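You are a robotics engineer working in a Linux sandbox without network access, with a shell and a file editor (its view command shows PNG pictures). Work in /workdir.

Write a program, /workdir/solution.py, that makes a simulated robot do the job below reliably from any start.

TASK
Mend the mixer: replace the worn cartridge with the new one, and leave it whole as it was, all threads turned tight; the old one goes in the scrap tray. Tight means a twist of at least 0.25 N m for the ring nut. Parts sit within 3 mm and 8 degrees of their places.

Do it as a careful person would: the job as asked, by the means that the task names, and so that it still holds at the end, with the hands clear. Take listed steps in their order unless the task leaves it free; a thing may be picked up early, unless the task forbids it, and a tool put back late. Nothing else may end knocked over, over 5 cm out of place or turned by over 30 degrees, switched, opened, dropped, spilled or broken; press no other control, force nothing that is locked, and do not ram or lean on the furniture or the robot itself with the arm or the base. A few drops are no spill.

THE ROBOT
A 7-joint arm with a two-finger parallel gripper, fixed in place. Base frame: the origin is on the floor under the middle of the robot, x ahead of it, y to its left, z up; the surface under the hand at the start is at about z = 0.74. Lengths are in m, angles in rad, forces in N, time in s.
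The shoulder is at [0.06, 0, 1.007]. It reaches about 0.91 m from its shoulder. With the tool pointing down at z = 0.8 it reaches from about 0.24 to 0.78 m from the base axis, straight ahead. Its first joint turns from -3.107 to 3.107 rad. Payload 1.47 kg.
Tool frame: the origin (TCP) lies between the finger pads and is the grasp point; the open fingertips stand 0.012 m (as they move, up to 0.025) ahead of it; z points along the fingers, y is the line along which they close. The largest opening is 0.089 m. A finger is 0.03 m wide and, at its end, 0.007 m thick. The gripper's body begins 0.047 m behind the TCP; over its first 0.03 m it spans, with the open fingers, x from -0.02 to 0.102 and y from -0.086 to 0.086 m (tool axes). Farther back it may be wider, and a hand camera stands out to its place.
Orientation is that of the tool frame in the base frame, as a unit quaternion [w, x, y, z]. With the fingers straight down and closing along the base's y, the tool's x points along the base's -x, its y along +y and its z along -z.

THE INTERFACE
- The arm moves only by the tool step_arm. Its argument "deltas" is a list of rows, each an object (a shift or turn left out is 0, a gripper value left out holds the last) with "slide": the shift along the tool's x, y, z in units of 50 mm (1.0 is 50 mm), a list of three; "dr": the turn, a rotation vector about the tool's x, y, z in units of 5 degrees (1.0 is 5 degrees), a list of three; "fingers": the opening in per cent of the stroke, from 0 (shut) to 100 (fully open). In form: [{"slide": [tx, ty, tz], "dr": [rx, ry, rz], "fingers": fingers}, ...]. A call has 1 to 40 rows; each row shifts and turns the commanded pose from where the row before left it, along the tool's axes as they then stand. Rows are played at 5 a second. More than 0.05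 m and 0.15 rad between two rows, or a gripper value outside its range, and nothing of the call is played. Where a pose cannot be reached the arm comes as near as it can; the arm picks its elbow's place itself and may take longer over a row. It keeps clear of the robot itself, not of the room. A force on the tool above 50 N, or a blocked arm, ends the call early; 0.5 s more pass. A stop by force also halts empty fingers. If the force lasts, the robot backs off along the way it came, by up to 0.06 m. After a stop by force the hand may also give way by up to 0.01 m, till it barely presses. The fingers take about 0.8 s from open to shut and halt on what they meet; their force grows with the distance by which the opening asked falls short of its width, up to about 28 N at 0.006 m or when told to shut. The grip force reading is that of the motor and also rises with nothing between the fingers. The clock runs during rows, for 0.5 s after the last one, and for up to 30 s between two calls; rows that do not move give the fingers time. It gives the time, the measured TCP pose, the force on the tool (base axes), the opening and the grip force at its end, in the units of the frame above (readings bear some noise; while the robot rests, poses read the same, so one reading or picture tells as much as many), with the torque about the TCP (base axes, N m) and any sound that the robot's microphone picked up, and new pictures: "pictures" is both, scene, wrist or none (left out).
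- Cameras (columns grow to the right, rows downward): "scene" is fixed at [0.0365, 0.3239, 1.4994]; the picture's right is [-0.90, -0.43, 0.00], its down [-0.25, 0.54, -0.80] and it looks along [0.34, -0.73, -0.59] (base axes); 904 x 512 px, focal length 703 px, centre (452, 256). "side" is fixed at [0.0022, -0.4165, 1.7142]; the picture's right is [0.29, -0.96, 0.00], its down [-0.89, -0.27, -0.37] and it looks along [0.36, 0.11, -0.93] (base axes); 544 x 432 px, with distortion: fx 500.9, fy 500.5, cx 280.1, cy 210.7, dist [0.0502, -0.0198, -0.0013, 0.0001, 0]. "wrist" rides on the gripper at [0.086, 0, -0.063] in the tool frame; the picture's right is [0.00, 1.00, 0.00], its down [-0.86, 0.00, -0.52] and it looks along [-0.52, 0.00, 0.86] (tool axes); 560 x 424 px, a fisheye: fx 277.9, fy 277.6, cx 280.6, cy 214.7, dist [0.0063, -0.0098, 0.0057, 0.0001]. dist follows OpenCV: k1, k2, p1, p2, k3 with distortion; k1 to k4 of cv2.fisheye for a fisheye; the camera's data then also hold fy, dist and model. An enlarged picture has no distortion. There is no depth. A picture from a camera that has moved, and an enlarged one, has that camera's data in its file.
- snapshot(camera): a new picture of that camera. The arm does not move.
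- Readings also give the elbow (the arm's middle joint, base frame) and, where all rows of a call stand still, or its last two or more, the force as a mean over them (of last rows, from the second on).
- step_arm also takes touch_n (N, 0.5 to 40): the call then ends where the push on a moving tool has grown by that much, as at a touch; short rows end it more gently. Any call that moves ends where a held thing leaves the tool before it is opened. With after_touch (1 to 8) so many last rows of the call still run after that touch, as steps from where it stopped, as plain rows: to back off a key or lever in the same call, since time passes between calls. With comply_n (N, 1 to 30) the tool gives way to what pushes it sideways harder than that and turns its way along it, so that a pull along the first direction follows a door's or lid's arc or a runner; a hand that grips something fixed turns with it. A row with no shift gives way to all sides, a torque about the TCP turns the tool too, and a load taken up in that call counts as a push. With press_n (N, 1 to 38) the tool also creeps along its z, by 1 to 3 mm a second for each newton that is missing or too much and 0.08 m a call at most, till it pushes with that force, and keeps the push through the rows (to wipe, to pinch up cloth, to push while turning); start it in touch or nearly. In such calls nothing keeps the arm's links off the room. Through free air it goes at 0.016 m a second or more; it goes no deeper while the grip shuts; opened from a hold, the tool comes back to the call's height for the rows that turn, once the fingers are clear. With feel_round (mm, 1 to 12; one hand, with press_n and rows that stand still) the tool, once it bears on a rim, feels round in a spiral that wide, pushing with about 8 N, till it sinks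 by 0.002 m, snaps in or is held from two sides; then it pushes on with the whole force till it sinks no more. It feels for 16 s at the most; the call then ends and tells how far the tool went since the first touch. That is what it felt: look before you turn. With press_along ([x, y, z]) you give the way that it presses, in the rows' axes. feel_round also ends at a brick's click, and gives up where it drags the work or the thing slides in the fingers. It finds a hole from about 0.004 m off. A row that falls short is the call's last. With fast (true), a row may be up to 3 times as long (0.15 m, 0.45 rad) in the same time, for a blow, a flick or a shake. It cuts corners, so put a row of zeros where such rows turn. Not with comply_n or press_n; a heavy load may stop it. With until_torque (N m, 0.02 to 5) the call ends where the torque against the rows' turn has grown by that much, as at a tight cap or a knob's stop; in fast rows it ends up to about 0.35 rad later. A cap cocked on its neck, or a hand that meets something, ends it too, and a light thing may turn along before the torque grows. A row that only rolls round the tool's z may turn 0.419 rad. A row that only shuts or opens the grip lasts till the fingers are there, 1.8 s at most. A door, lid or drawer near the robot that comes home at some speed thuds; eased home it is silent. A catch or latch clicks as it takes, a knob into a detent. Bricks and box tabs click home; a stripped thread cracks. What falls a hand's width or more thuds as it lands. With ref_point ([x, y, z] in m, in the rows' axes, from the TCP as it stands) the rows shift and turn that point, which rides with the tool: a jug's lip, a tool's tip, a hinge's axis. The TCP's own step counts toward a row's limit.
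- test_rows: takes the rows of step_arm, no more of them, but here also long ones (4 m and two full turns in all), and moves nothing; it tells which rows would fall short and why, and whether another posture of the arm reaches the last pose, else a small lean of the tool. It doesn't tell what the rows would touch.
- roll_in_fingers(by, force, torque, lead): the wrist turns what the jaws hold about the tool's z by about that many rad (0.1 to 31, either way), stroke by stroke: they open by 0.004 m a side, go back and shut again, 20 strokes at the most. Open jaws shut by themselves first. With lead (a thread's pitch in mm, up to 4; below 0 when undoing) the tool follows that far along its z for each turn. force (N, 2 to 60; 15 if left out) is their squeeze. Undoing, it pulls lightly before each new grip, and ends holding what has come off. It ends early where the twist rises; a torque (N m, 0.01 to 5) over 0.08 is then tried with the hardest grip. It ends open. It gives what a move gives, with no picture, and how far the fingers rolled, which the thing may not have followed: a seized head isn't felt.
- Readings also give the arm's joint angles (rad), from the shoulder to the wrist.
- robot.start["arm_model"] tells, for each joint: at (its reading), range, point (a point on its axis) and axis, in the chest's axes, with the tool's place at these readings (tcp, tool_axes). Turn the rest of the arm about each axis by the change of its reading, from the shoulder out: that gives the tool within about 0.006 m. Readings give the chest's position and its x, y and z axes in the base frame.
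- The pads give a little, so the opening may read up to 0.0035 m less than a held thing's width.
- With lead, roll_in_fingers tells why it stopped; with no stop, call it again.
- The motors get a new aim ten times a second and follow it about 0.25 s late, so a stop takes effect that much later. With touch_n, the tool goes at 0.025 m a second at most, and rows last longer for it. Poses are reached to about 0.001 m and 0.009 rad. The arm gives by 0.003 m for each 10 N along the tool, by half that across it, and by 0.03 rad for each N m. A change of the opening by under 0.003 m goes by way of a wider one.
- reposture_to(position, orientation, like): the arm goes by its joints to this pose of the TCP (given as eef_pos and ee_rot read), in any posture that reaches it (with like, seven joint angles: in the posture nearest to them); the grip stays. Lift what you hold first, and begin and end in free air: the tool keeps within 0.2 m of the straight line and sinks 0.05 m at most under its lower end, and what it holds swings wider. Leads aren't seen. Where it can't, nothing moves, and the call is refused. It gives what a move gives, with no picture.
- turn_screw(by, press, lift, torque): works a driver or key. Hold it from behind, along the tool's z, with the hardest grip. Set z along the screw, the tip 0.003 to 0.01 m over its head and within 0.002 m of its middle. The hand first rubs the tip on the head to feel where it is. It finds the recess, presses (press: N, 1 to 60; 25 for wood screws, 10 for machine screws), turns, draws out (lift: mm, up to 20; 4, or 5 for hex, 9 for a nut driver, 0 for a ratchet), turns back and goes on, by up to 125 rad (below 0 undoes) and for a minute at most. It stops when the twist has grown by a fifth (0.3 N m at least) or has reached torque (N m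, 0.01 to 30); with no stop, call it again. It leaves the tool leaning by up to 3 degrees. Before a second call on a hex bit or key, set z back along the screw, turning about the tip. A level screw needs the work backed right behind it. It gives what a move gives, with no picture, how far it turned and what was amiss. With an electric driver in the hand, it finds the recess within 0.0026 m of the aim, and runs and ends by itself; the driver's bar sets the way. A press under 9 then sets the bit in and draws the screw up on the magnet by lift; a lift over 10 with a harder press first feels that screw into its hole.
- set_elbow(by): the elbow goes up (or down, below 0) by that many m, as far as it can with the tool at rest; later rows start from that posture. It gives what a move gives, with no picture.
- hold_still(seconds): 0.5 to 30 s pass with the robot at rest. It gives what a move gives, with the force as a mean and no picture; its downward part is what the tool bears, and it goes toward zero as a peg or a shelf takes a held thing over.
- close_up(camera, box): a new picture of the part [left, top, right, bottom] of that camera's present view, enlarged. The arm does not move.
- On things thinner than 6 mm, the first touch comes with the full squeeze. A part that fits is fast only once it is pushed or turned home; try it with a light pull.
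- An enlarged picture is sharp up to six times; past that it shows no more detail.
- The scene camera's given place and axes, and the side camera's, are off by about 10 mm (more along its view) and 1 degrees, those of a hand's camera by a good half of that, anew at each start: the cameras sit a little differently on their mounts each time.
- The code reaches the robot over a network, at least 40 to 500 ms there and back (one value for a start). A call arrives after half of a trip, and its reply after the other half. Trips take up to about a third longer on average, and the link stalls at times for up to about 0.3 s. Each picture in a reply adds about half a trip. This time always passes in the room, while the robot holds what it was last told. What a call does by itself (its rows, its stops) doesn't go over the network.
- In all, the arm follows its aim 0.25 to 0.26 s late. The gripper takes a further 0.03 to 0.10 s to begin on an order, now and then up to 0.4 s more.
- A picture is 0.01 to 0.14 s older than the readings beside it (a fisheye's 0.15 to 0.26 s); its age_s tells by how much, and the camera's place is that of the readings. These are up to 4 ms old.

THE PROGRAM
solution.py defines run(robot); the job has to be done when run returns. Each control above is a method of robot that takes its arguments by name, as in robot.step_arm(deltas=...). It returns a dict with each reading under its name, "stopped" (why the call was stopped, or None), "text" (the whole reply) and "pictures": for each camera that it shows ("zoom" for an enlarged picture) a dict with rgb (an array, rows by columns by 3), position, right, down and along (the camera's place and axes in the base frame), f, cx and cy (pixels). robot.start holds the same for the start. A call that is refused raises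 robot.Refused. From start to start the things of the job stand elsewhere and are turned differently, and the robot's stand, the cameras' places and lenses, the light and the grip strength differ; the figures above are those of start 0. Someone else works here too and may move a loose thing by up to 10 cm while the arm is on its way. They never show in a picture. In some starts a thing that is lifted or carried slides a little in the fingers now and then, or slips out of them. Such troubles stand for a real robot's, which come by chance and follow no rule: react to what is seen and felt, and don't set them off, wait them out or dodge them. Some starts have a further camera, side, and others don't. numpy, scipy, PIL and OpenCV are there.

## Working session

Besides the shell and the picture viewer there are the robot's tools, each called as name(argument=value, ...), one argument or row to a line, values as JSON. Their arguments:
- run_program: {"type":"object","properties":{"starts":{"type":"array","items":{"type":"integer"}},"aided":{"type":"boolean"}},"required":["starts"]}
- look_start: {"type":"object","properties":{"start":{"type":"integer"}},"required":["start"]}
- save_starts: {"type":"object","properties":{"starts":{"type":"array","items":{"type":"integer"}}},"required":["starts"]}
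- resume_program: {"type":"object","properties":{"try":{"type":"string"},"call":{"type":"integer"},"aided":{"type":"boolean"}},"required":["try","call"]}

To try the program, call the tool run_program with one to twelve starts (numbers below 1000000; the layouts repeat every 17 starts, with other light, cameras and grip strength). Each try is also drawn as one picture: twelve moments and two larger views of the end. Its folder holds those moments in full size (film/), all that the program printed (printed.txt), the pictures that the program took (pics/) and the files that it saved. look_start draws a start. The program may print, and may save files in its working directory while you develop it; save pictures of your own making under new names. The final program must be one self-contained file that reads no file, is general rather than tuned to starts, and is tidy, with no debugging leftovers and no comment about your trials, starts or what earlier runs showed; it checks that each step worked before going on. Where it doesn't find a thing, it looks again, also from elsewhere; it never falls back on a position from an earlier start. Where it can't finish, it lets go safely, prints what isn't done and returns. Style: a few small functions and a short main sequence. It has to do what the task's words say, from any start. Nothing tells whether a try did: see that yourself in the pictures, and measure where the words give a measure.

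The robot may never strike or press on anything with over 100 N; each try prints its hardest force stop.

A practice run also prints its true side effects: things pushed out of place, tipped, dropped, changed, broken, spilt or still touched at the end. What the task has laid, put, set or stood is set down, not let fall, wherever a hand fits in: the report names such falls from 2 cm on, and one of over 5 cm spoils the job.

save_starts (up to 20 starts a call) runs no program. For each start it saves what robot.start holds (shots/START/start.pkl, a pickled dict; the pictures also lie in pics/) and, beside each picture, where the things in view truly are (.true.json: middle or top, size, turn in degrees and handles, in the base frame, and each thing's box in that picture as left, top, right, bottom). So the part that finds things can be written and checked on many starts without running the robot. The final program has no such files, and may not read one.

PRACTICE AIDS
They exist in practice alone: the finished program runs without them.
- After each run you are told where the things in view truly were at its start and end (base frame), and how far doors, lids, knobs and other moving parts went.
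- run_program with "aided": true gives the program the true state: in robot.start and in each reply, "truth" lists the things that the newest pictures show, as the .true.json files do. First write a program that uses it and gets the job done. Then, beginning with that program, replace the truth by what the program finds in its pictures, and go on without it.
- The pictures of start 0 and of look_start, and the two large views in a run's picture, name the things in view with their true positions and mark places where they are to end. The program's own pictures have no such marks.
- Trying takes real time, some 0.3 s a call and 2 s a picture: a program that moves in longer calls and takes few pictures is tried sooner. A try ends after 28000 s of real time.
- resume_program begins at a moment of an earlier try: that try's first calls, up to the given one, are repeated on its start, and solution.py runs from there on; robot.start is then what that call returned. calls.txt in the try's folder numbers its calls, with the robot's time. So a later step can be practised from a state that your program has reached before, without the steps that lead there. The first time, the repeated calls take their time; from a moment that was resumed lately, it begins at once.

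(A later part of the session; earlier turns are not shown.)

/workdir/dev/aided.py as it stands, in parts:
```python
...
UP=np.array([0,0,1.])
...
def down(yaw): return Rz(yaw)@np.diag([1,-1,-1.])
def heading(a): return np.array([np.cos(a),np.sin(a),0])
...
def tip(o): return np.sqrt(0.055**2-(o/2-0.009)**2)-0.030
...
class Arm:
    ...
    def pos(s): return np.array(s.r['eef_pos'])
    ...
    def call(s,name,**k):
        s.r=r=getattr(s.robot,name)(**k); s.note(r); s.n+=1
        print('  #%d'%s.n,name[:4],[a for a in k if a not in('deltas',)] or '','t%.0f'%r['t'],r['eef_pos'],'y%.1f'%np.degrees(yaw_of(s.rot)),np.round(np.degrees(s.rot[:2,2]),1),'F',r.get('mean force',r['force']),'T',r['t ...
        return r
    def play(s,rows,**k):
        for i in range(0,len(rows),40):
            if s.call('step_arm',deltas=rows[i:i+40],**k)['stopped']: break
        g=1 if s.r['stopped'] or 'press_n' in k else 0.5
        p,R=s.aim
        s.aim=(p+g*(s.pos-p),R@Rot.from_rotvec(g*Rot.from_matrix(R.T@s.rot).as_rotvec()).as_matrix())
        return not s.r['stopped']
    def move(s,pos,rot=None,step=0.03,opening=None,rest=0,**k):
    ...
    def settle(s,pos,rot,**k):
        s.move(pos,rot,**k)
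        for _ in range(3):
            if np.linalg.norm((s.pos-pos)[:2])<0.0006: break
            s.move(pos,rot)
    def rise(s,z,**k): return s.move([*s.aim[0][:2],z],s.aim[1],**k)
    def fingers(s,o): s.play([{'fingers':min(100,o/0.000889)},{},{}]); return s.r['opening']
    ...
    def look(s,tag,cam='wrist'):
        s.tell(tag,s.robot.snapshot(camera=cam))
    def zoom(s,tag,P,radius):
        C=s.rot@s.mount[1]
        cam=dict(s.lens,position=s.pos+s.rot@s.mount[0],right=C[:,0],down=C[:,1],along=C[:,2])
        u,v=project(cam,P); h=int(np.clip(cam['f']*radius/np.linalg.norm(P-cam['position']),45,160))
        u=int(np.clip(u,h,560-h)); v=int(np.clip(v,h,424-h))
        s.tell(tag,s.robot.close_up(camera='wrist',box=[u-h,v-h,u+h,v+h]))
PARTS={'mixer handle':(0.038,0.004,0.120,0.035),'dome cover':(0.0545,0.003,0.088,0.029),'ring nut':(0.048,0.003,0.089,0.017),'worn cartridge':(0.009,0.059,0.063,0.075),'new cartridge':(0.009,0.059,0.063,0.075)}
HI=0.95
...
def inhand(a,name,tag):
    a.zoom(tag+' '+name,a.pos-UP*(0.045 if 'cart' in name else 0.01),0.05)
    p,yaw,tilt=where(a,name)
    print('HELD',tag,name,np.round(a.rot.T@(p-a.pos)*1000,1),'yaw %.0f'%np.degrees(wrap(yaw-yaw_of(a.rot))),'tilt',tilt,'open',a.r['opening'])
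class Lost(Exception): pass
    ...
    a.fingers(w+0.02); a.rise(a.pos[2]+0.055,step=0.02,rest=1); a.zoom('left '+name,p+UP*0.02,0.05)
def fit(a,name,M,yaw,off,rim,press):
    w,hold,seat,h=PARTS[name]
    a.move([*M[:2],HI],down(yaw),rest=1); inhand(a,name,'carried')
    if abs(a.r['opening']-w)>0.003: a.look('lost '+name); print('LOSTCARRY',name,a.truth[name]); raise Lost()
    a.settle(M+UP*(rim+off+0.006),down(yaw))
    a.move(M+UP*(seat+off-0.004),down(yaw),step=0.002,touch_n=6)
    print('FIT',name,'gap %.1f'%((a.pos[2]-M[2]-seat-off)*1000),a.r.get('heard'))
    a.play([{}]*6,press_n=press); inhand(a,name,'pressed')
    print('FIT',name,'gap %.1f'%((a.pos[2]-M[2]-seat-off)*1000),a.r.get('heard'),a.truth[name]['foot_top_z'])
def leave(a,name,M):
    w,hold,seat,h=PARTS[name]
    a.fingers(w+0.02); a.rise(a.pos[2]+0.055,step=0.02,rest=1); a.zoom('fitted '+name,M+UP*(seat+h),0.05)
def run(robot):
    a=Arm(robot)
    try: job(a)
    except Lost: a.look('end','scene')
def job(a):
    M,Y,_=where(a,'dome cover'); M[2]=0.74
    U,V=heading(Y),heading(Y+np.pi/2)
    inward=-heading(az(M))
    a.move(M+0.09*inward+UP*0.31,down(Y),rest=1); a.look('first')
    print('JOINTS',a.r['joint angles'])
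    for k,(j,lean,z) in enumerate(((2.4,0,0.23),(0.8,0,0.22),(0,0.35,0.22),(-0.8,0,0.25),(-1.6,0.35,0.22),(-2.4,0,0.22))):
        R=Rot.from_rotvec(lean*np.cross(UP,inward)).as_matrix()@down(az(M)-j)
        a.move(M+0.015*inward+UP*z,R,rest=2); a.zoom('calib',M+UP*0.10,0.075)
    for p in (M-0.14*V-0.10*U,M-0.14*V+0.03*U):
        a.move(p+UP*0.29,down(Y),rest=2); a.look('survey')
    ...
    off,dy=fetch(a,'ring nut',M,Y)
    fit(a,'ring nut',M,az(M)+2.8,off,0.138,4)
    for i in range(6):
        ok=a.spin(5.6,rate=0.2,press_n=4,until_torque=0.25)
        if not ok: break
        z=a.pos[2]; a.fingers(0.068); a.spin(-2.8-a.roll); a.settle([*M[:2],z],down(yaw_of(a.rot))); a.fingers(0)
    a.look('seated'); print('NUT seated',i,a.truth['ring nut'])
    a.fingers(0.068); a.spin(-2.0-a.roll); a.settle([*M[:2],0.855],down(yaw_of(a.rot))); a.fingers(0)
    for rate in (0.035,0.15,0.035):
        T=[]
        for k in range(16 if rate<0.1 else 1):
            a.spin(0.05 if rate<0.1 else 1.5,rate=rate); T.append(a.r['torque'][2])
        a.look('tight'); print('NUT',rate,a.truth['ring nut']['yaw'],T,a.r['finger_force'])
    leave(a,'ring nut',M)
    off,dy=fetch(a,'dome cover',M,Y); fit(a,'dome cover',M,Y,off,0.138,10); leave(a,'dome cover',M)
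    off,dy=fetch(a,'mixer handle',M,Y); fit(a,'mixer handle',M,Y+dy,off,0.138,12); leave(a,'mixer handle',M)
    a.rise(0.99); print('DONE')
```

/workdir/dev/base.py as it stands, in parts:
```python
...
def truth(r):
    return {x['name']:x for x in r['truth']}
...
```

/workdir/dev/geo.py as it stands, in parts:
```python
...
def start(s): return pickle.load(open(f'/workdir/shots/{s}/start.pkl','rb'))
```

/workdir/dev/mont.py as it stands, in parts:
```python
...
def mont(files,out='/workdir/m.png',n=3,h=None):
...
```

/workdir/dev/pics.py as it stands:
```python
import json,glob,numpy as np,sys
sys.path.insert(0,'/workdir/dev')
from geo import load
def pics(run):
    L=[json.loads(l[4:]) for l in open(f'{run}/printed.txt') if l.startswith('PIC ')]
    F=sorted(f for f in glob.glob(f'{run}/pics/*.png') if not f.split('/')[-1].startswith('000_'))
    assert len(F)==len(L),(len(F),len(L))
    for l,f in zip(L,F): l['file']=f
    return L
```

View /workdir/m.png

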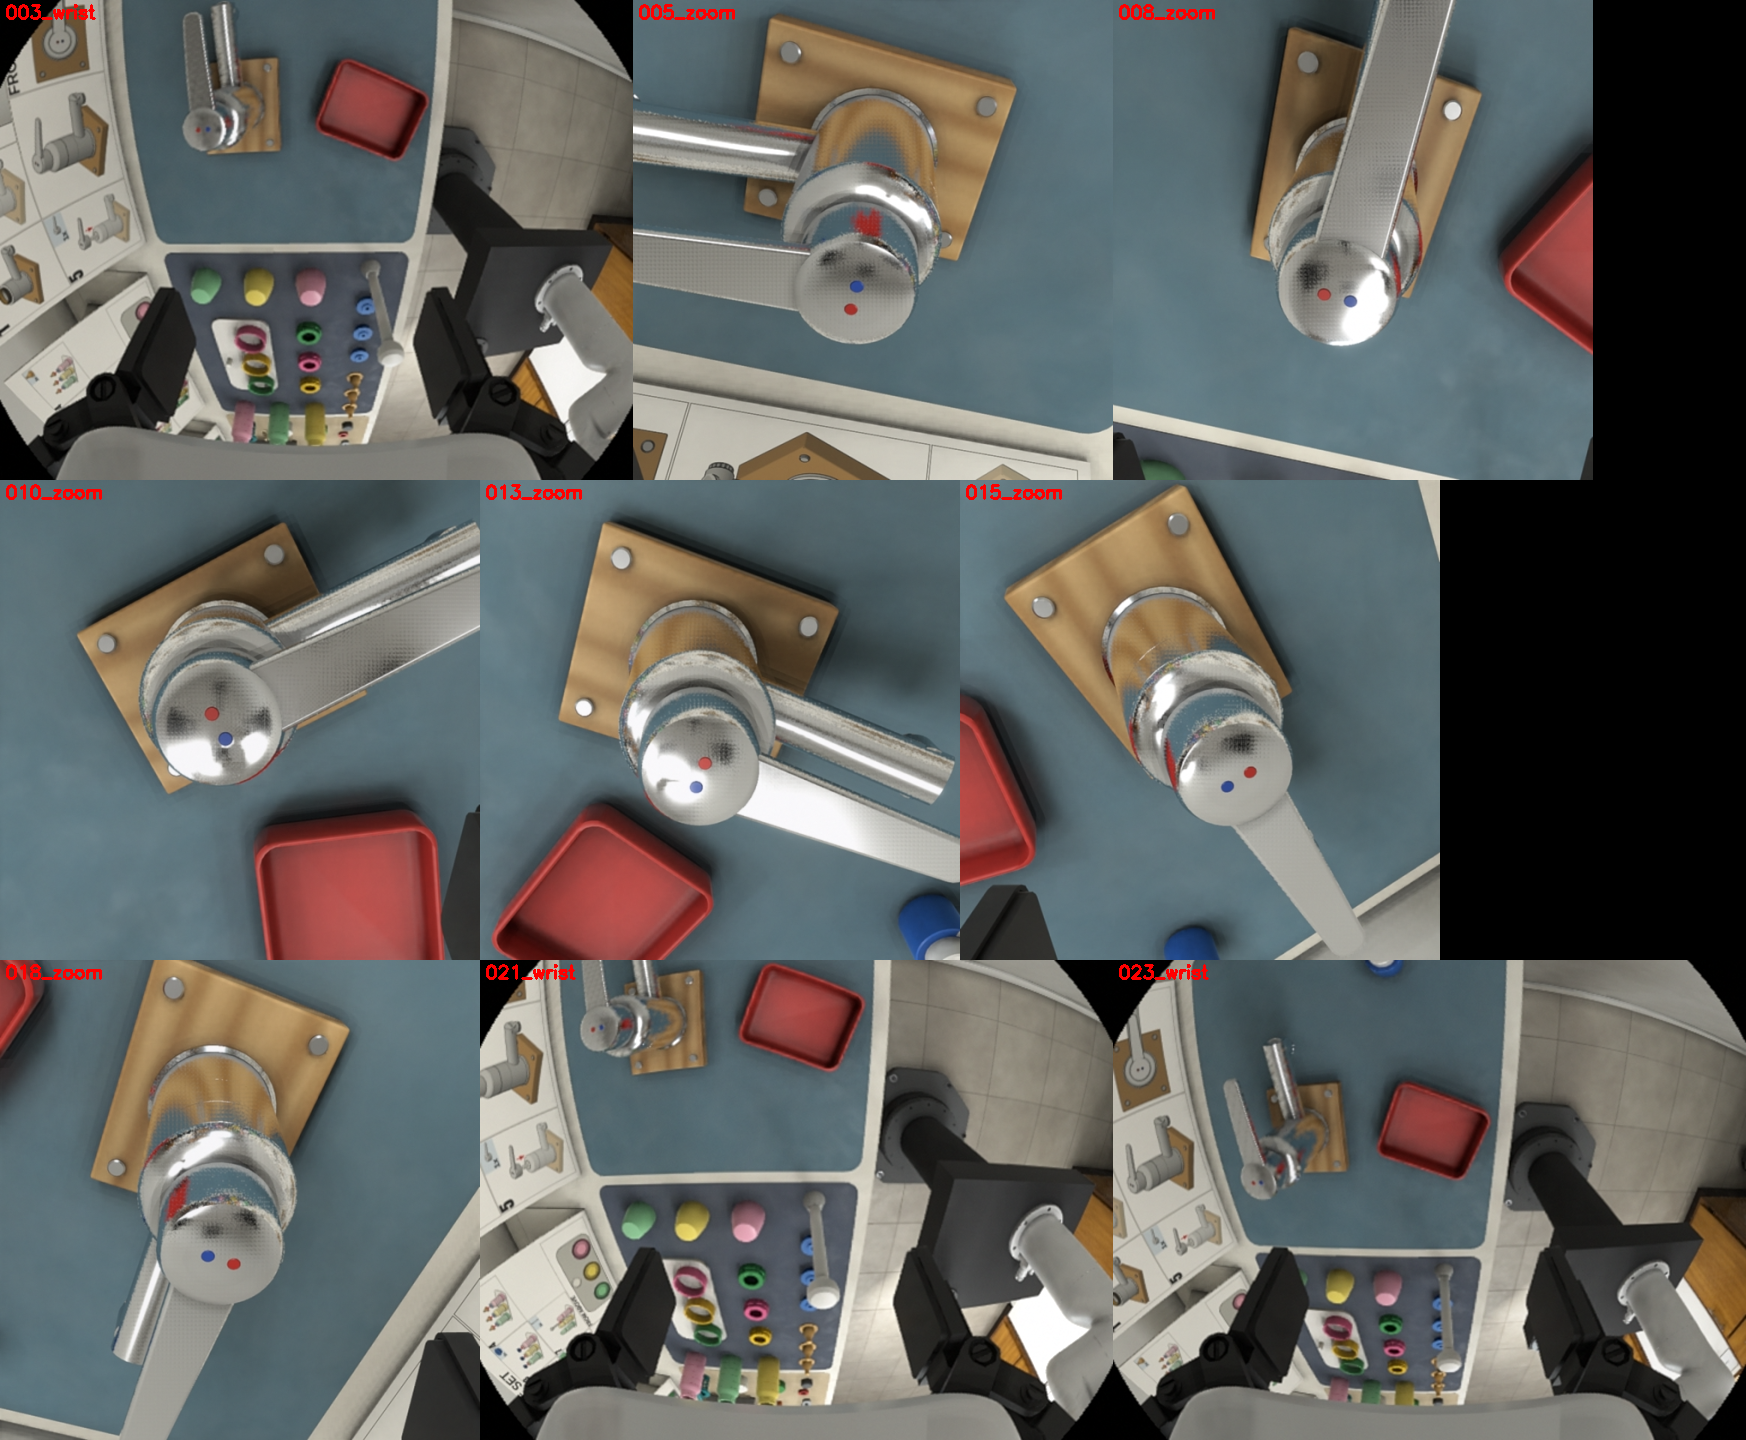

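```bash
cd /workdir && python3 - <<'EOF'
import sys; sys.path.insert(0,'/workdir/dev')
from pics import *; from mont import mont
L=pics('/workdir/runs/014_start3')
mont([L[i]['file'] for i in (10,12,15,17,19,22,23,25,28,30,32,35,37,39,42,44,53,55,60,62)],n=5,h=380)
EOF
```

```text
(no output)
```

View /workdir/m.png

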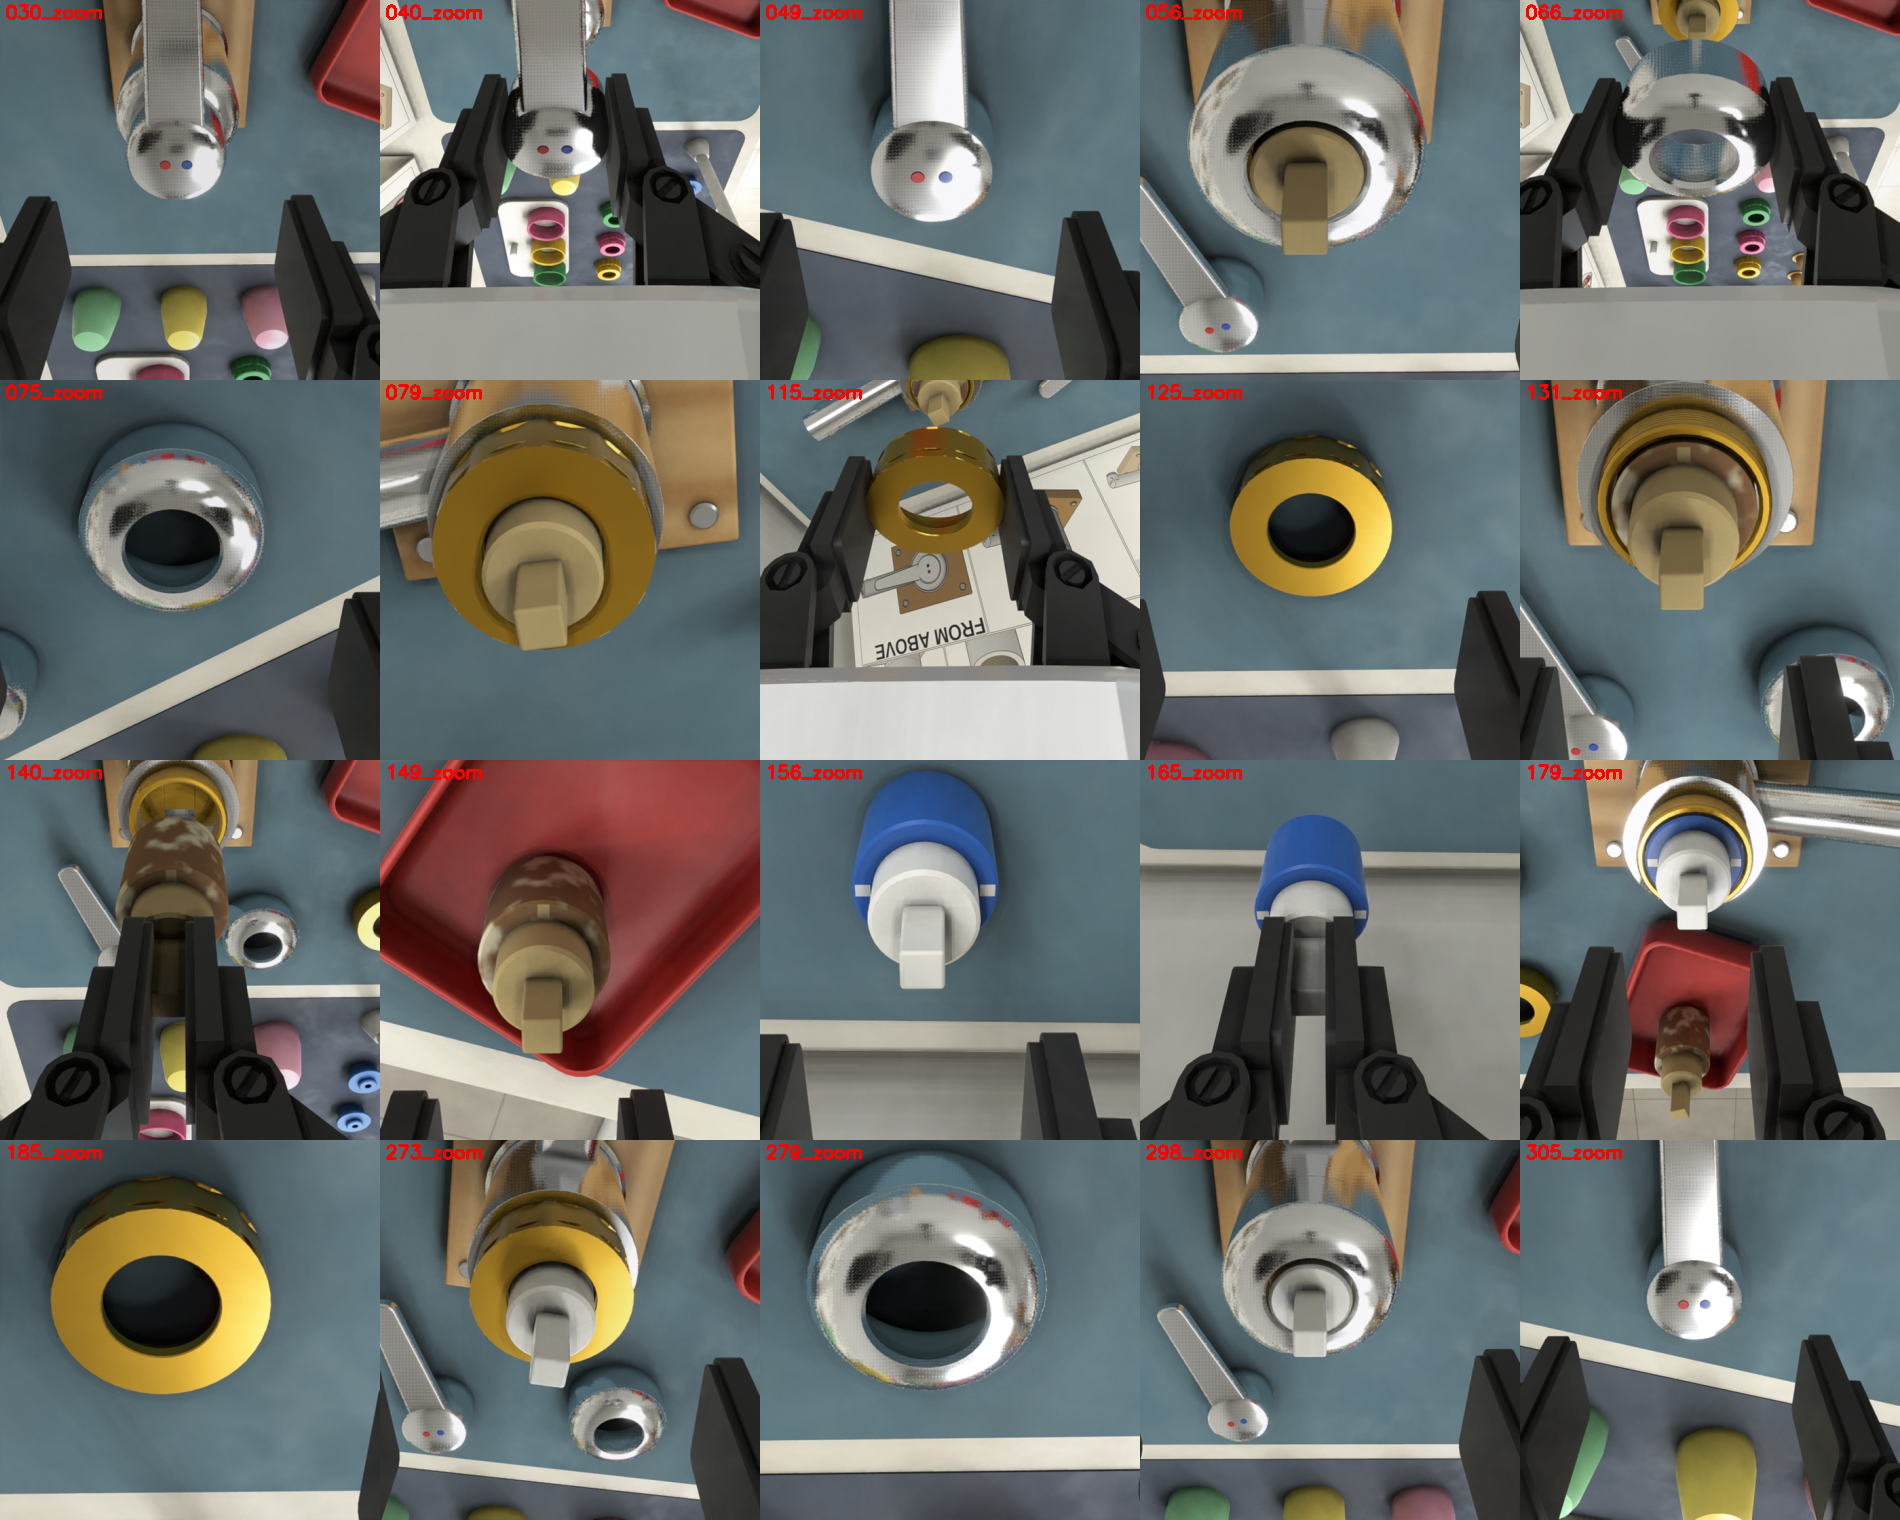

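```bash
cd /workdir && python3 - <<'EOF'
s=open('dev/aided.py').read()
s=s.replace("import json\n","import json,builtins\n_log=open('log.txt','w')\ndef print(*a): builtins.print(*a,file=_log,flush=True)\nrng=None\n",1)
s=s.replace("(r['stopped'] or '')[:60])","(r['stopped'] or '')[:160])\n        if 'feel_round' in k: print('TEXT',r['text'][:700].replace('\\n',' | '))")
a=s.index("def fit(a"); b=s.index("def run(robot)")
s=s[:a]+'''def fit(a,name,M,yaw,off,rim,press):
    w,hold,seat,h=PARTS[name]
    err=0.0025*heading(rng.uniform(0,6.28)); print('FIT',name,'err',err)
    if 'nut' in name: seat+=0.004
    a.move([*M[:2],HI],down(yaw),rest=1); inhand(a,name,'carried')
    if abs(a.r['opening']-w)>0.003: a.look('lost '+name); print('LOSTCARRY',name,a.truth[name]); raise Lost()
    a.settle(M+err+UP*(rim+off+0.006),down(yaw))
    gap=lambda:a.pos[2]-M[2]-seat-off
    def say(t): print('FIT',name,t,'gap %.1f'%(gap()*1000),np.round((a.pos-M)[:2]*1000,1),a.r.get('heard'),a.r['force'])
    for i in range(3):
        a.move([*a.aim[0][:2],M[2]+seat+off-0.004],down(yaw),step=0.002,touch_n=6); say('touch')
        if gap()<0.002: break
        a.play([{}]*4,press_n=10,feel_round=5); say('feel')
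        if gap()<0.002: break
    a.play([{}]*8,press_n=press); inhand(a,name,'pressed'); say('press')
def leave(a,name,M):
    w,hold,seat,h=PARTS[name]
    a.fingers(w+0.02); print('FIT',name,'released',a.r.get('heard'))
    a.rise(a.pos[2]+0.055,step=0.02,rest=1); a.zoom('fitted '+name,M+UP*(seat+h),0.05)
    if 'nut' in name: return
    o=0.030 if 'dome' in name else 0.0
    a.fingers(o); top=M[2]+seat+(0.075 if 'cart' in name else 0.029)+tip(o)
    a.settle([*M[:2],top+0.008],a.aim[1]); a.rise(top-0.006,step=0.002,touch_n=6); z=a.pos[2]; f=a.r['force'][2]; hd=a.r.get('heard')
    a.play([{}]*8,press_n=10); print('FIT',name,'home touch %.1f (%.1f N) press %.1f'%((z-top)*1000,f,(a.pos[2]-top)*1000),hd,a.r.get('heard'),a.r['mean force'])
    a.rise(HI,step=0.01,rest=1); a.zoom('home '+name,M+UP*(seat+h),0.05); print('FIT',name,a.truth[name])
'''+s[b:]
s=s.replace("    a=Arm(robot)\n","    global rng\n    rng=np.random.default_rng(int(abs(robot.start['eef_pos'][1])*1e4))\n    a=Arm(robot)\n")
s=s.replace("for rate in (0.035,0.15,0.035):","for rate in (0.035,):")
open('dev/aided.py','w').write(s); open('solution.py','w').write(s)
EOF
sed -i "s#f'{run}/printed.txt'#(glob.glob(f'{run}/**/log.txt',recursive=True)+[f'{run}/printed.txt'])[0]#" dev/pics.py; python3 -c "import ast;ast.parse(open('/workdir/solution.py').read())"
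```

```text
(no output)
```

run_program(
  starts=[103,106,109,112,115,118],
  aided=true,
)

```text
start 103: the program ran to its end; ended at 505 s after 303 calls; force stops 0; side effects: none; picture: runs/015_start103/film.png
truly, at the start (base frame, m): new cartridge middle [0.659, 0.331, 0.777], turned 148.0 degrees; dome cover middle [0.465, 0.485, 0.843], turned 0.0 degrees; mixer handle middle [0.501, 0.485, 0.878], turned 0.0 degrees; scrap top [0.517, 0.345, 0.744], turned -92.0 degrees; carrier handle middle [0.227, 0.315, 0.828], turned 0.0 degrees
truly, at the end (base frame, m): new cartridge middle [0.465, 0.484, 0.84], turned 1.0 degrees; dome cover middle [0.465, 0.485, 0.843], turned -39.0 degrees; mixer handle middle [0.501, 0.485, 0.878], turned 0.0 degrees; worn cartridge middle [0.51, 0.328, 0.781], turned 107.0 degrees; scrap top [0.517, 0.345, 0.744], turned -92.0 degrees; scrap tray middle [0.517, 0.345, 0.754], turned -92.0 degrees; tap leaflet middle [0.477, 0.745, 0.873], turned 5.0 degrees; carrier handle middle [0.227, 0.315, 0.828], turned 0.0 degrees; yellow hood middle [0.205, 0.485, 0.763], turned 0.0 degrees; pink hood middle [0.205, 0.405, 0.763], turned 0.0 degrees; green hood middle [0.205, 0.57, 0.763], turned 0.0 degrees; vent insert middle [0.157, 0.315, 0.749], turned 0.0 degrees; green collar middle [0.09, 0.41, 0.749], turned 0.0 degrees

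start 106: the program ran to its end; ended at 542 s after 341 calls; force stops 0; side effects: none; picture: runs/015_start106/film.png
truly, at the start (base frame, m): new cartridge middle [0.241, 0.375, 0.777], turned -15.0 degrees; dome cover middle [0.365, 0.485, 0.843], turned 0.0 degrees; mixer handle middle [0.401, 0.485, 0.878], turned 0.0 degrees; scrap top [0.554, 0.442, 0.744], turned -178.0 degrees; carrier handle middle [0.127, 0.315, 0.828], turned 0.0 degrees; pink hood middle [0.105, 0.405, 0.763], turned 0.0 degrees; yellow hood middle [0.105, 0.485, 0.763], turned 0.0 degrees; green hood middle [0.105, 0.57, 0.763], turned 0.0 degrees; green collar middle [-0.01, 0.41, 0.749], turned 0.0 degrees; vent insert middle [0.057, 0.315, 0.749], turned 0.0 degrees; vent insert middle [-0.009, 0.315, 0.749], turned 0.0 degrees
truly, at the end (base frame, m): new cartridge middle [0.365, 0.485, 0.84], turned 1.0 degrees; dome cover middle [0.365, 0.485, 0.843], turned -34.0 degrees; mixer handle middle [0.401, 0.485, 0.878], turned 0.0 degrees; worn cartridge middle [0.548, 0.423, 0.781], turned 107.0 degrees; scrap top [0.554, 0.442, 0.744], turned -178.0 degrees; tap leaflet middle [0.376, 0.714, 0.873], turned -5.0 degrees; scrap tray middle [0.554, 0.442, 0.754], turned -178.0 degrees; carrier handle middle [0.127, 0.315, 0.828], turned 0.0 degrees; yellow hood middle [0.105, 0.485, 0.763], turned 0.0 degrees; pink hood middle [0.105, 0.405, 0.763], turned 0.0 degrees; green hood middle [0.105, 0.57, 0.763], turned 0.0 degrees; vent insert middle [0.057, 0.315, 0.749], turned 0.0 degrees

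start 109: the program ran to its end; ended at 282 s after 183 calls; force stops 0; side effects: mx worn was dropped, not set down; picture: runs/015_start109/film.png
truly, at the start (base frame, m): new cartridge middle [0.3, -0.529, 0.777], turned -108.0 degrees; dome cover middle [0.435, -0.365, 0.843], turned -90.0 degrees; mixer handle middle [0.435, -0.401, 0.878], turned -90.0 degrees; scrap top [0.476, -0.497, 0.744], turned -154.0 degrees; carrier handle middle [0.265, -0.127, 0.828], turned -90.0 degrees; scrap tray middle [0.476, -0.497, 0.754], turned -154.0 degrees; tap leaflet middle [0.689, -0.37, 0.873], turned -95.0 degrees; pink hood middle [0.355, -0.105, 0.763], turned -90.0 degrees; yellow hood middle [0.435, -0.105, 0.763], turned -90.0 degrees; green hood middle [0.52, -0.105, 0.763], turned -90.0 degrees
truly, at the end (base frame, m): new cartridge middle [0.3, -0.529, 0.777], turned -108.0 degrees; ring nut middle [0.305, -0.315, 0.748], turned -121.0 degrees; dome cover middle [0.38, -0.236, 0.754], turned -124.0 degrees; mixer handle middle [0.492, -0.253, 0.758], turned -73.0 degrees; worn cartridge middle [0.563, -0.36, 0.757], turned 53.0 degrees; scrap top [0.476, -0.497, 0.744], turned -154.0 degrees; scrap tray middle [0.476, -0.497, 0.754], turned -154.0 degrees; carrier handle middle [0.265, -0.127, 0.828], turned -90.0 degrees; tap leaflet middle [0.689, -0.37, 0.873], turned -95.0 degrees; pink hood middle [0.355, -0.105, 0.763], turned -90.0 degrees; yellow hood middle [0.435, -0.105, 0.763], turned -90.0 degrees

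start 112: the program ran to its end; ended at 436 s after 288 calls; force stops 0; side effects: none; picture: runs/015_start112/film.png
truly, at the start (base frame, m): new cartridge middle [0.427, 0.409, 0.777], turned 142.0 degrees; dome cover middle [0.415, 0.485, 0.843], turned 0.0 degrees; mixer handle middle [0.451, 0.485, 0.878], turned 0.0 degrees; scrap top [0.594, 0.471, 0.744], turned 122.0 degrees
truly, at the end (base frame, m): new cartridge middle [0.415, 0.485, 0.84], turned 180.0 degrees; dome cover middle [0.415, 0.485, 0.843], turned -35.0 degrees; mixer handle middle [0.451, 0.485, 0.877], turned 0.0 degrees; worn cartridge middle [0.587, 0.454, 0.781], turned 107.0 degrees; scrap top [0.594, 0.471, 0.744], turned 122.0 degrees; scrap tray middle [0.594, 0.471, 0.754], turned 122.0 degrees; carrier handle middle [0.177, 0.315, 0.828], turned 0.0 degrees; yellow hood middle [0.155, 0.485, 0.763], turned 0.0 degrees; tap leaflet middle [0.429, 0.799, 0.873], turned -1.0 degrees; pink hood middle [0.155, 0.405, 0.763], turned 0.0 degrees; green hood middle [0.155, 0.57, 0.763], turned 0.0 degrees; vent insert middle [0.107, 0.315, 0.749], turned 0.0 degrees

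start 115: the program ran to its end; ended at 449 s after 286 calls; force stops 0; side effects: none; picture: runs/015_start115/film.png
truly, at the start (base frame, m): new cartridge middle [0.458, 0.441, 0.777], turned -26.0 degrees; dome cover middle [0.265, 0.585, 0.843], turned 0.0 degrees; mixer handle middle [0.301, 0.585, 0.878], turned 0.0 degrees; scrap top [0.263, 0.45, 0.744], turned 149.0 degrees; carrier handle middle [0.027, 0.415, 0.828], turned 0.0 degrees; pink hood middle [0.005, 0.505, 0.763], turned 0.0 degrees; vent insert middle [-0.043, 0.415, 0.749], turned 0.0 degrees; yellow hood middle [0.005, 0.585, 0.763], turned 0.0 degrees; vent insert middle [-0.109, 0.415, 0.749], turned 0.0 degrees; green collar middle [-0.11, 0.51, 0.749], turned 0.0 degrees; vent insert middle [-0.175, 0.415, 0.749], turned 0.0 degrees; green hood middle [0.005, 0.67, 0.763], turned 0.0 degrees; scrap tray middle [0.263, 0.45, 0.754], turned 149.0 degrees; pink collar middle [-0.195, 0.51, 0.749], turned 0.0 degrees
truly, at the end (base frame, m): new cartridge middle [0.265, 0.584, 0.84], turned -179.0 degrees; dome cover middle [0.265, 0.585, 0.843], turned -34.0 degrees; mixer handle middle [0.301, 0.585, 0.878], turned 0.0 degrees; worn cartridge middle [0.259, 0.429, 0.781], turned 108.0 degrees; scrap top [0.263, 0.45, 0.744], turned 149.0 degrees; scrap tray middle [0.263, 0.45, 0.754], turned 149.0 degrees; carrier handle middle [0.027, 0.415, 0.828], turned 0.0 degrees; tap leaflet middle [0.271, 0.887, 0.873], turned 2.0 degrees; yellow hood middle [0.005, 0.585, 0.763], turned 0.0 degrees; pink hood middle [0.005, 0.505, 0.763], turned 0.0 degrees; green hood middle [0.005, 0.67, 0.763], turned 0.0 degrees; vent insert middle [-0.043, 0.415, 0.749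], turned 0.0 degrees; green collar middle [-0.11, 0.51, 0.749], turned 0.0 degrees

start 118: the program crashed; ended at 132 s after 90 calls; force stops 0; side effects: mx nut is still touched; picture: runs/015_start118/film.png
truly, at the start (base frame, m): new cartridge middle [0.32, -0.602, 0.777], turned -159.0 degrees; dome cover middle [0.435, -0.465, 0.843], turned -90.0 degrees; mixer handle middle [0.435, -0.501, 0.878], turned -90.0 degrees; scrap top [0.287, -0.435, 0.744], turned 58.0 degrees; carrier handle middle [0.265, -0.227, 0.828], turned -90.0 degrees; pink hood middle [0.355, -0.205, 0.763], turned -90.0 degrees; yellow hood middle [0.435, -0.205, 0.763], turned -90.0 degrees; green collar middle [0.36, -0.09, 0.749], turned -90.0 degrees; vent insert middle [0.265, -0.091, 0.749], turned -90.0 degrees; vent insert middle [0.265, -0.157, 0.749], turned -90.0 degrees; pink collar middle [0.36, -0.005, 0.749], turned -90.0 degrees; green hood middle [0.52, -0.205, 0.763], turned -90.0 degrees; vent insert middle [0.265, -0.025, 0.749], turned -90.0 degrees; bottle carrier middle [0.483, -0.005, 0.753], turned -90.0 degrees; yellow collar middle [0.36, 0.08, 0.749], turned -90.0 degrees; bottle teat middle [0.265, 0.064, 0.758], turned -90.0 degrees
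truly, at the end (base frame, m): new cartridge middle [0.32, -0.602, 0.777], turned -159.0 degrees; ring nut middle [0.434, -0.466, 0.931], turned 116.0 degrees; dome cover middle [0.381, -0.334, 0.754], turned -124.0 degrees; mixer handle middle [0.491, -0.355, 0.758], turned -73.0 degrees; worn cartridge middle [0.435, -0.465, 0.84], turned -90.0 degrees; scrap top [0.287, -0.435, 0.744], turned 58.0 degrees; scrap tray middle [0.287, -0.435, 0.754], turned 58.0 degrees; tap leaflet middle [0.713, -0.464, 0.873], turned -100.0 degrees; carrier handle middle [0.265, -0.227, 0.828], turned -90.0 degrees; yellow hood middle [0.435, -0.205, 0.763], turned -90.0 degrees; pink hood middle [0.355, -0.205, 0.763], turned -90.0 degrees; green hood middle [0.52, -0.205, 0.763], turned -90.0 degrees; vent insert middle [0.265, -0.157, 0.749], turned -90.0 degrees; green collar middle [0.36, -0.09, 0.749], turned -90.0 degrees
Traceback (most recent call last):
  File "solution.py", line 167, in run
    try: job(a)
         ~~~^^^
  File "solution.py", line 198, in job
    put(a,'ring nut',spots[2],Y,off)
                     ~~~~~^^^
IndexError: list index out of range
```

```bash
cd /workdir; ls runs/015_start103; for s in 103 106 109 112 115 118; do echo == $s; f=$(find runs/015_start$s -name log.txt); grep -E '^(FIT|LOST|MOVED|FALLEN)' $f | grep -v "'name'" | cut -c1-150;  grep -E '^(LOST|MOVED|FALLEN)' $f | cut -c1-250; done; grep -h '^TEXT' $(find runs/015_start103 -name log.txt) | cut -c1-400 | head -4
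```

```text
calls.txt
film
film.png
log.txt
pics
printed.txt
solution.py
== 103
FIT new cartridge err [ 0.0012 -0.0022  0.    ]
FIT new cartridge touch gap 0.1 [ 0.3 -1.2] None [-0.6, 2.2, 1.3]
FIT new cartridge press gap 0.0 [ 0.3 -1.1] None [-2.6, 1.0, 7.3]
FIT new cartridge released None
FIT new cartridge home touch 0.0 (0.2 N) press 0.2 None None [-1.75, -1.89, 8.95]
FIT ring nut err [ 0.0007 -0.0024  0.    ]
FIT ring nut touch gap 0.7 [-0.3 -0.7] None [-0.1, 2.0, 0.8]
FIT ring nut press gap 0.7 [-0.3 -0.8] None [0.3, 3.7, 3.0]
FIT ring nut released None
FIT dome cover err [ 0.0001 -0.0025  0.    ]
FIT dome cover touch gap 23.2 [ 1.5 -2.8] None [0.1, 0.3, 1.0]
FIT dome cover feel gap 5.6 [-0.1 -0.3] snap [0.7, 1.5, 1.4]
FIT dome cover touch gap 5.7 [-0.1 -0.3] None [0.0, 0.6, -0.1]
FIT dome cover feel gap 4.2 [-0.3  0.1] None [-4.9, -0.2, 10.0]
FIT dome cover touch gap 3.9 [ 0.  -0.1] None [0.3, 0.2, -0.3]
FIT dome cover feel gap 1.8 [ 0.3 -0.4] None [-5.4, -2.6, 9.7]
FIT dome cover press gap 1.8 [ 0.3 -0.3] None [-4.3, -1.5, 10.0]
FIT dome cover released None
FIT dome cover home touch -0.1 (0.9 N) press -0.4 None None [-1.7, -2.46, 9.06]
FIT mixer handle err [-0.0025  0.0005  0.    ]
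FIT mixer handle touch gap 18.1 [-2.6  0.9] None [-0.5, -0.2, 0.3]
FIT mixer handle feel gap 0.1 [ 0.6 -0.1] snap [0.4, -0.2, 1.6]
FIT mixer handle press gap 0.1 [ 0.6 -0.1] None [-2.8, -4.1, 10.1]
FIT mixer handle released None
FIT mixer handle home touch -2.3 (0.8 N) press -2.4 None None [-2.43, -3.36, 8.83]
LOST ring nut from [0.415 0.354 0.74 ] now {'name': 'ring nut', 'centre': [0.415, 0.347, 0.748], 'size': [0.048, 0.048, 0.017], 'yaw': -28.0, 'tilt': 0, 'foot_top_z': [0.74, 0.757]}
== 106
FIT new cartridge err [-0.0021 -0.0013  0.    ]
FIT new cartridge touch gap 43.9 [-1.9  0. ] None [0.5, 0.4, 0.6]
FIT new cartridge feel gap 41.2 [0.2 3.9] None [-0.8, -1.1, 5.3]
FIT new cartridge touch gap 41.1 [0.3 3.4] None [-1.0, -0.7, -0.5]
FIT new cartridge feel gap 7.0 [1.9 1.1] None [-0.3, 0.1, 0.7]
FIT new cartridge touch gap 7.0 [1.7 1.2] None [0.6, 0.3, 0.0]
FIT new cartridge feel gap 6.5 [1.6 2. ] None [-2.9, -9.7, 8.8]
FIT new cartridge press gap 6.5 [1.6 2. ] None [-2.8, -9.3, 6.5]
FIT new cartridge released None
FIT new cartridge home touch -0.2 (0.3 N) press -0.1 None None [-1.31, -1.79, 9.11]
FIT ring nut err [-0.0018  0.0017  0.    ]
FIT ring nut touch gap 6.0 [-1.1  0.8] None [0.5, -1.7, 1.3]
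FIT ring nut feel gap 0.4 [-0.5 -0.3] None [0.5, -0.2, -1.3]
FIT ring nut press gap 0.4 [-0.5 -0.3] None [0.0, -2.3, 4.7]
FIT ring nut released None
FIT dome cover err [-0.0016  0.0019  0.    ]
FIT dome cover touch gap 18.3 [-3.   2.7] None [0.0, 0.3, 0.5]
FIT dome cover feel gap 0.1 [-0.6  0. ] snap [0.7, 1.1, 0.2]
FIT dome cover press gap 0.1 [-0.7  0. ] None [-1.7, -4.7, 10.9]
FIT dome cover released None
FIT dome cover home touch -0.3 (1.2 N) press -0.3 None None [-1.75, -1.74, 8.88]
FIT mixer handle err [-0.0024  0.0007  0.    ]
FIT mixer handle touch gap 18.0 [-2.9  0.7] None [0.2, -0.7, 0.2]
FIT mixer handle feel gap -0.2 [0.3 0. ] snap [0.4, 0.2, 0.2]
FIT mixer handle press gap -0.2 [0.3 0. ] None [-3.0, -4.9, 11.5]
FIT mixer handle released None
FIT mixer handle home touch -2.2 (0.5 N) press -2.3 None None [-1.89, -3.96, 9.17]
LOST ring nut from [0.486 0.366 0.74 ] now {'name': 'ring nut', 'centre': [0.485, 0.367, 0.748], 'size': [0.048, 0.048, 0.017], 'yaw': -37.0, 'tilt': 0, 'foot_top_z': [0.74, 0.757]}
LOST ring nut from [0.485 0.367 0.74 ] now {'name': 'ring nut', 'centre': [0.406, 0.392, 0.748], 'size': [0.048, 0.048, 0.017], 'yaw': -37.0, 'tilt': 0, 'foot_top_z': [0.74, 0.757]}
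LOST mixer handle from [0.2196 0.5305 0.74  ] now {'name': 'mixer handle', 'centre': [0.245, 0.536, 0.758], 'size': [0.11, 0.038, 0.035], 'yaw': 16.0, 'tilt': 0, 'foot_top_z': [0.74, 0.775]}
LOST mixer handle from [0.2104 0.5261 0.74  ] now {'name': 'mixer handle', 'centre': [0.23, 0.528, 0.758], 'size': [0.11, 0.038, 0.035], 'yaw': 13.0, 'tilt': 0, 'foot_top_z': [0.74, 0.775]}
== 109
LOST new cartridge from [ 0.3   -0.529  0.74 ] now {'name': 'new cartridge', 'centre': [0.3, -0.529, 0.777], 'size': [0.035, 0.035, 0.075], 'yaw': -108.0, 'tilt': 0, 'foot_top_z': [0.74, 0.815]}
LOST new cartridge from [ 0.3   -0.529  0.74 ] now {'name': 'new cartridge', 'centre': [0.3, -0.529, 0.777], 'size': [0.035, 0.035, 0.075], 'yaw': -108.0, 'tilt': 0, 'foot_top_z': [0.74, 0.815]}
LOST new cartridge from [ 0.3   -0.529  0.74 ] now {'name': 'new cartridge', 'centre': [0.3, -0.529, 0.777], 'size': [0.035, 0.035, 0.075], 'yaw': -108.0, 'tilt': 0, 'foot_top_z': [0.74, 0.815]}
LOST new cartridge from [ 0.3   -0.529  0.74 ] now {'name': 'new cartridge', 'centre': [0.3, -0.529, 0.777], 'size': [0.035, 0.035, 0.075], 'yaw': -108.0, 'tilt': 0, 'foot_top_z': [0.74, 0.815]}
== 112
FIT new cartridge err [0.0013 0.0022 0.    ]
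FIT new cartridge touch gap 33.9 [1.3 2.2] None [-1.2, 0.0, 0.5]
FIT new cartridge feel gap 0.1 [-0.6  1.4] None [-1.2, 0.6, 0.7]
FIT new cartridge press gap -0.0 [-0.5  1.4] None [-2.3, -3.2, 7.8]
FIT new cartridge released None
FIT new cartridge home touch 0.1 (0.1 N) press 0.0 None None [-1.73, -1.4, 9.13]
FIT ring nut err [0.0003 0.0025 0.    ]
FIT ring nut touch gap 5.9 [0.8 1.3] None [-0.4, -0.6, -0.4]
FIT ring nut feel gap 0.3 [1.1 0.4] None [-0.1, 0.3, 0.4]
FIT ring nut press gap 0.3 [1.1 0.5] None [-0.1, -0.7, 2.6]
FIT ring nut released None
FIT dome cover err [0.0015 0.002  0.    ]
FIT dome cover touch gap 18.0 [2.3 2.9] None [0.2, 0.7, 0.7]
FIT dome cover feel gap -0.0 [ 0.1 -0.3] snap [0.7, -0.1, 0.4]
FIT dome cover press gap 0.1 [ 0.1 -0.3] None [-2.8, -4.3, 10.2]
FIT dome cover released None
FIT dome cover home touch -0.5 (0.7 N) press -0.7 None None [-2.11, -2.03, 8.6]
FIT mixer handle err [0.0005 0.0024 0.    ]
FIT mixer handle touch gap 18.1 [-0.3  3.8] None [-0.3, 0.4, 0.5]
FIT mixer handle feel gap 0.3 [ 1.  -0.1] snap [0.3, 0.7, 0.9]
FIT mixer handle press gap 0.3 [ 1.  -0.1] None [-3.2, -4.1, 10.6]
FIT mixer handle released pop
FIT mixer handle home touch -2.4 (5.0 N) press -2.4 snap None [-1.97, -1.73, 9.47]
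== 115
FIT new cartridge err [ 0.0019 -0.0016  0.    ]
FIT new cartridge touch gap 0.2 [ 1.  -0.3] None [-2.4, 1.1, 0.9]
FIT new cartridge press gap 0.2 [ 1.  -0.3] None [-3.9, 0.0, 6.0]
FIT new cartridge released None
FIT new cartridge home touch -0.1 (-0.6 N) press -0.1 None None [-0.66, -2.34, 8.78]
FIT ring nut err [0.0013 0.0021 0.    ]
FIT ring nut touch gap 12.1 [1.  3.5] None [-1.0, -0.8, 0.7]
FIT ring nut feel gap 0.8 [0.3 0.1] None [-0.4, 0.9, 0.7]
FIT ring nut press gap 0.8 [0.3 0.1] None [-0.9, -0.8, 2.2]
FIT ring nut released None
FIT dome cover err [-0.0022  0.0012  0.    ]
FIT dome cover touch gap 17.7 [-1.6  1.5] None [-0.6, 0.6, 0.8]
FIT dome cover feel gap -0.2 [-0.7  0. ] snap [0.0, -0.7, 1.7]
FIT dome cover press gap -0.2 [-0.7  0. ] None [-1.9, -5.3, 10.8]
FIT dome cover released None
FIT dome cover home touch -0.2 (0.6 N) press -0.4 None None [-0.85, -2.13, 8.63]
FIT mixer handle err [ 0.0018 -0.0017  0.    ]
FIT mixer handle touch gap 17.7 [ 2.  -1.9] None [-0.7, 0.0, 0.0]
FIT mixer handle feel gap -0.3 [-0.4 -0.1] snap [-0.7, -0.4, 0.5]
FIT mixer handle press gap -0.3 [-0.4 -0.1] None [-1.6, -6.1, 11.4]
FIT mixer handle released None
FIT mixer handle home touch -2.1 (0.2 N) press -2.2 None None [-0.4, -4.64, 8.93]
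== 118
TEXT t: 404.1 | eef_pos: [0.4649, 0.4847, 0.8577] | ee_rot: [0.003, 1.0, -0.002, 0.003] | force: [0.7, 1.5, 1.4] | mean force: [-1.11, -0.09, 4.85] | torque: [-0.04, 0.01, 0.02] | opening: 0.0541 | finger_force: 28.0 | joint angles: [0.695, 0.67, 0.25, 1.431, -0.188, 1.063, 0.986] | elbow: [0.2233, 0.1538, 1.2037] | joints allow a turn about the tool's z of: [2.269, -4.363] | the tool went since t
TEXT t: 422.8 | eef_pos: [0.4647, 0.4851, 0.8563] | ee_rot: [0.004, 1.0, -0.018, 0.011] | force: [-4.9, -0.2, 10.0] | mean force: [0.4, -0.53, 7.54] | torque: [-0.07, -0.05, -0.04] | opening: 0.0541 | finger_force: 27.7 | joint angles: [0.71, 0.665, 0.23, 1.445, -0.19, 1.047, 1.025] | elbow: [0.2186, 0.1529, 1.2084] | joints allow a turn about the tool's z of: [2.269, -4.363] | the tool went since
TEXT t: 441.8 | eef_pos: [0.4653, 0.4846, 0.8539] | ee_rot: [-0.003, 0.999, -0.046, 0.003] | force: [-5.4, -2.6, 9.7] | mean force: [-1.54, -0.16, 7.57] | torque: [0.1, 0.06, 0.0] | opening: 0.0541 | finger_force: 27.5 | joint angles: [0.71, 0.667, 0.22, 1.447, -0.161, 1.04, 1.059] | elbow: [0.218, 0.1509, 1.2063] | joints allow a turn about the tool's z of: [2.269, -4.538] | the tool went since t
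TEXT t: 486.9 | eef_pos: [0.4656, 0.4849, 0.8876] | ee_rot: [0.001, 1.0, 0.001, 0.003] | force: [0.4, -0.2, 1.6] | mean force: [-0.33, -0.63, 5.2] | torque: [0.01, -0.02, 0.0] | opening: 0.0374 | finger_force: 27.5 | joint angles: [0.724, 0.632, 0.209, 1.4, -0.143, 1.122, 0.955] | elbow: [0.2142, 0.1465, 1.2123] | joints allow a turn about the tool's z of: [2.269, -4.363] | the tool went since the
```

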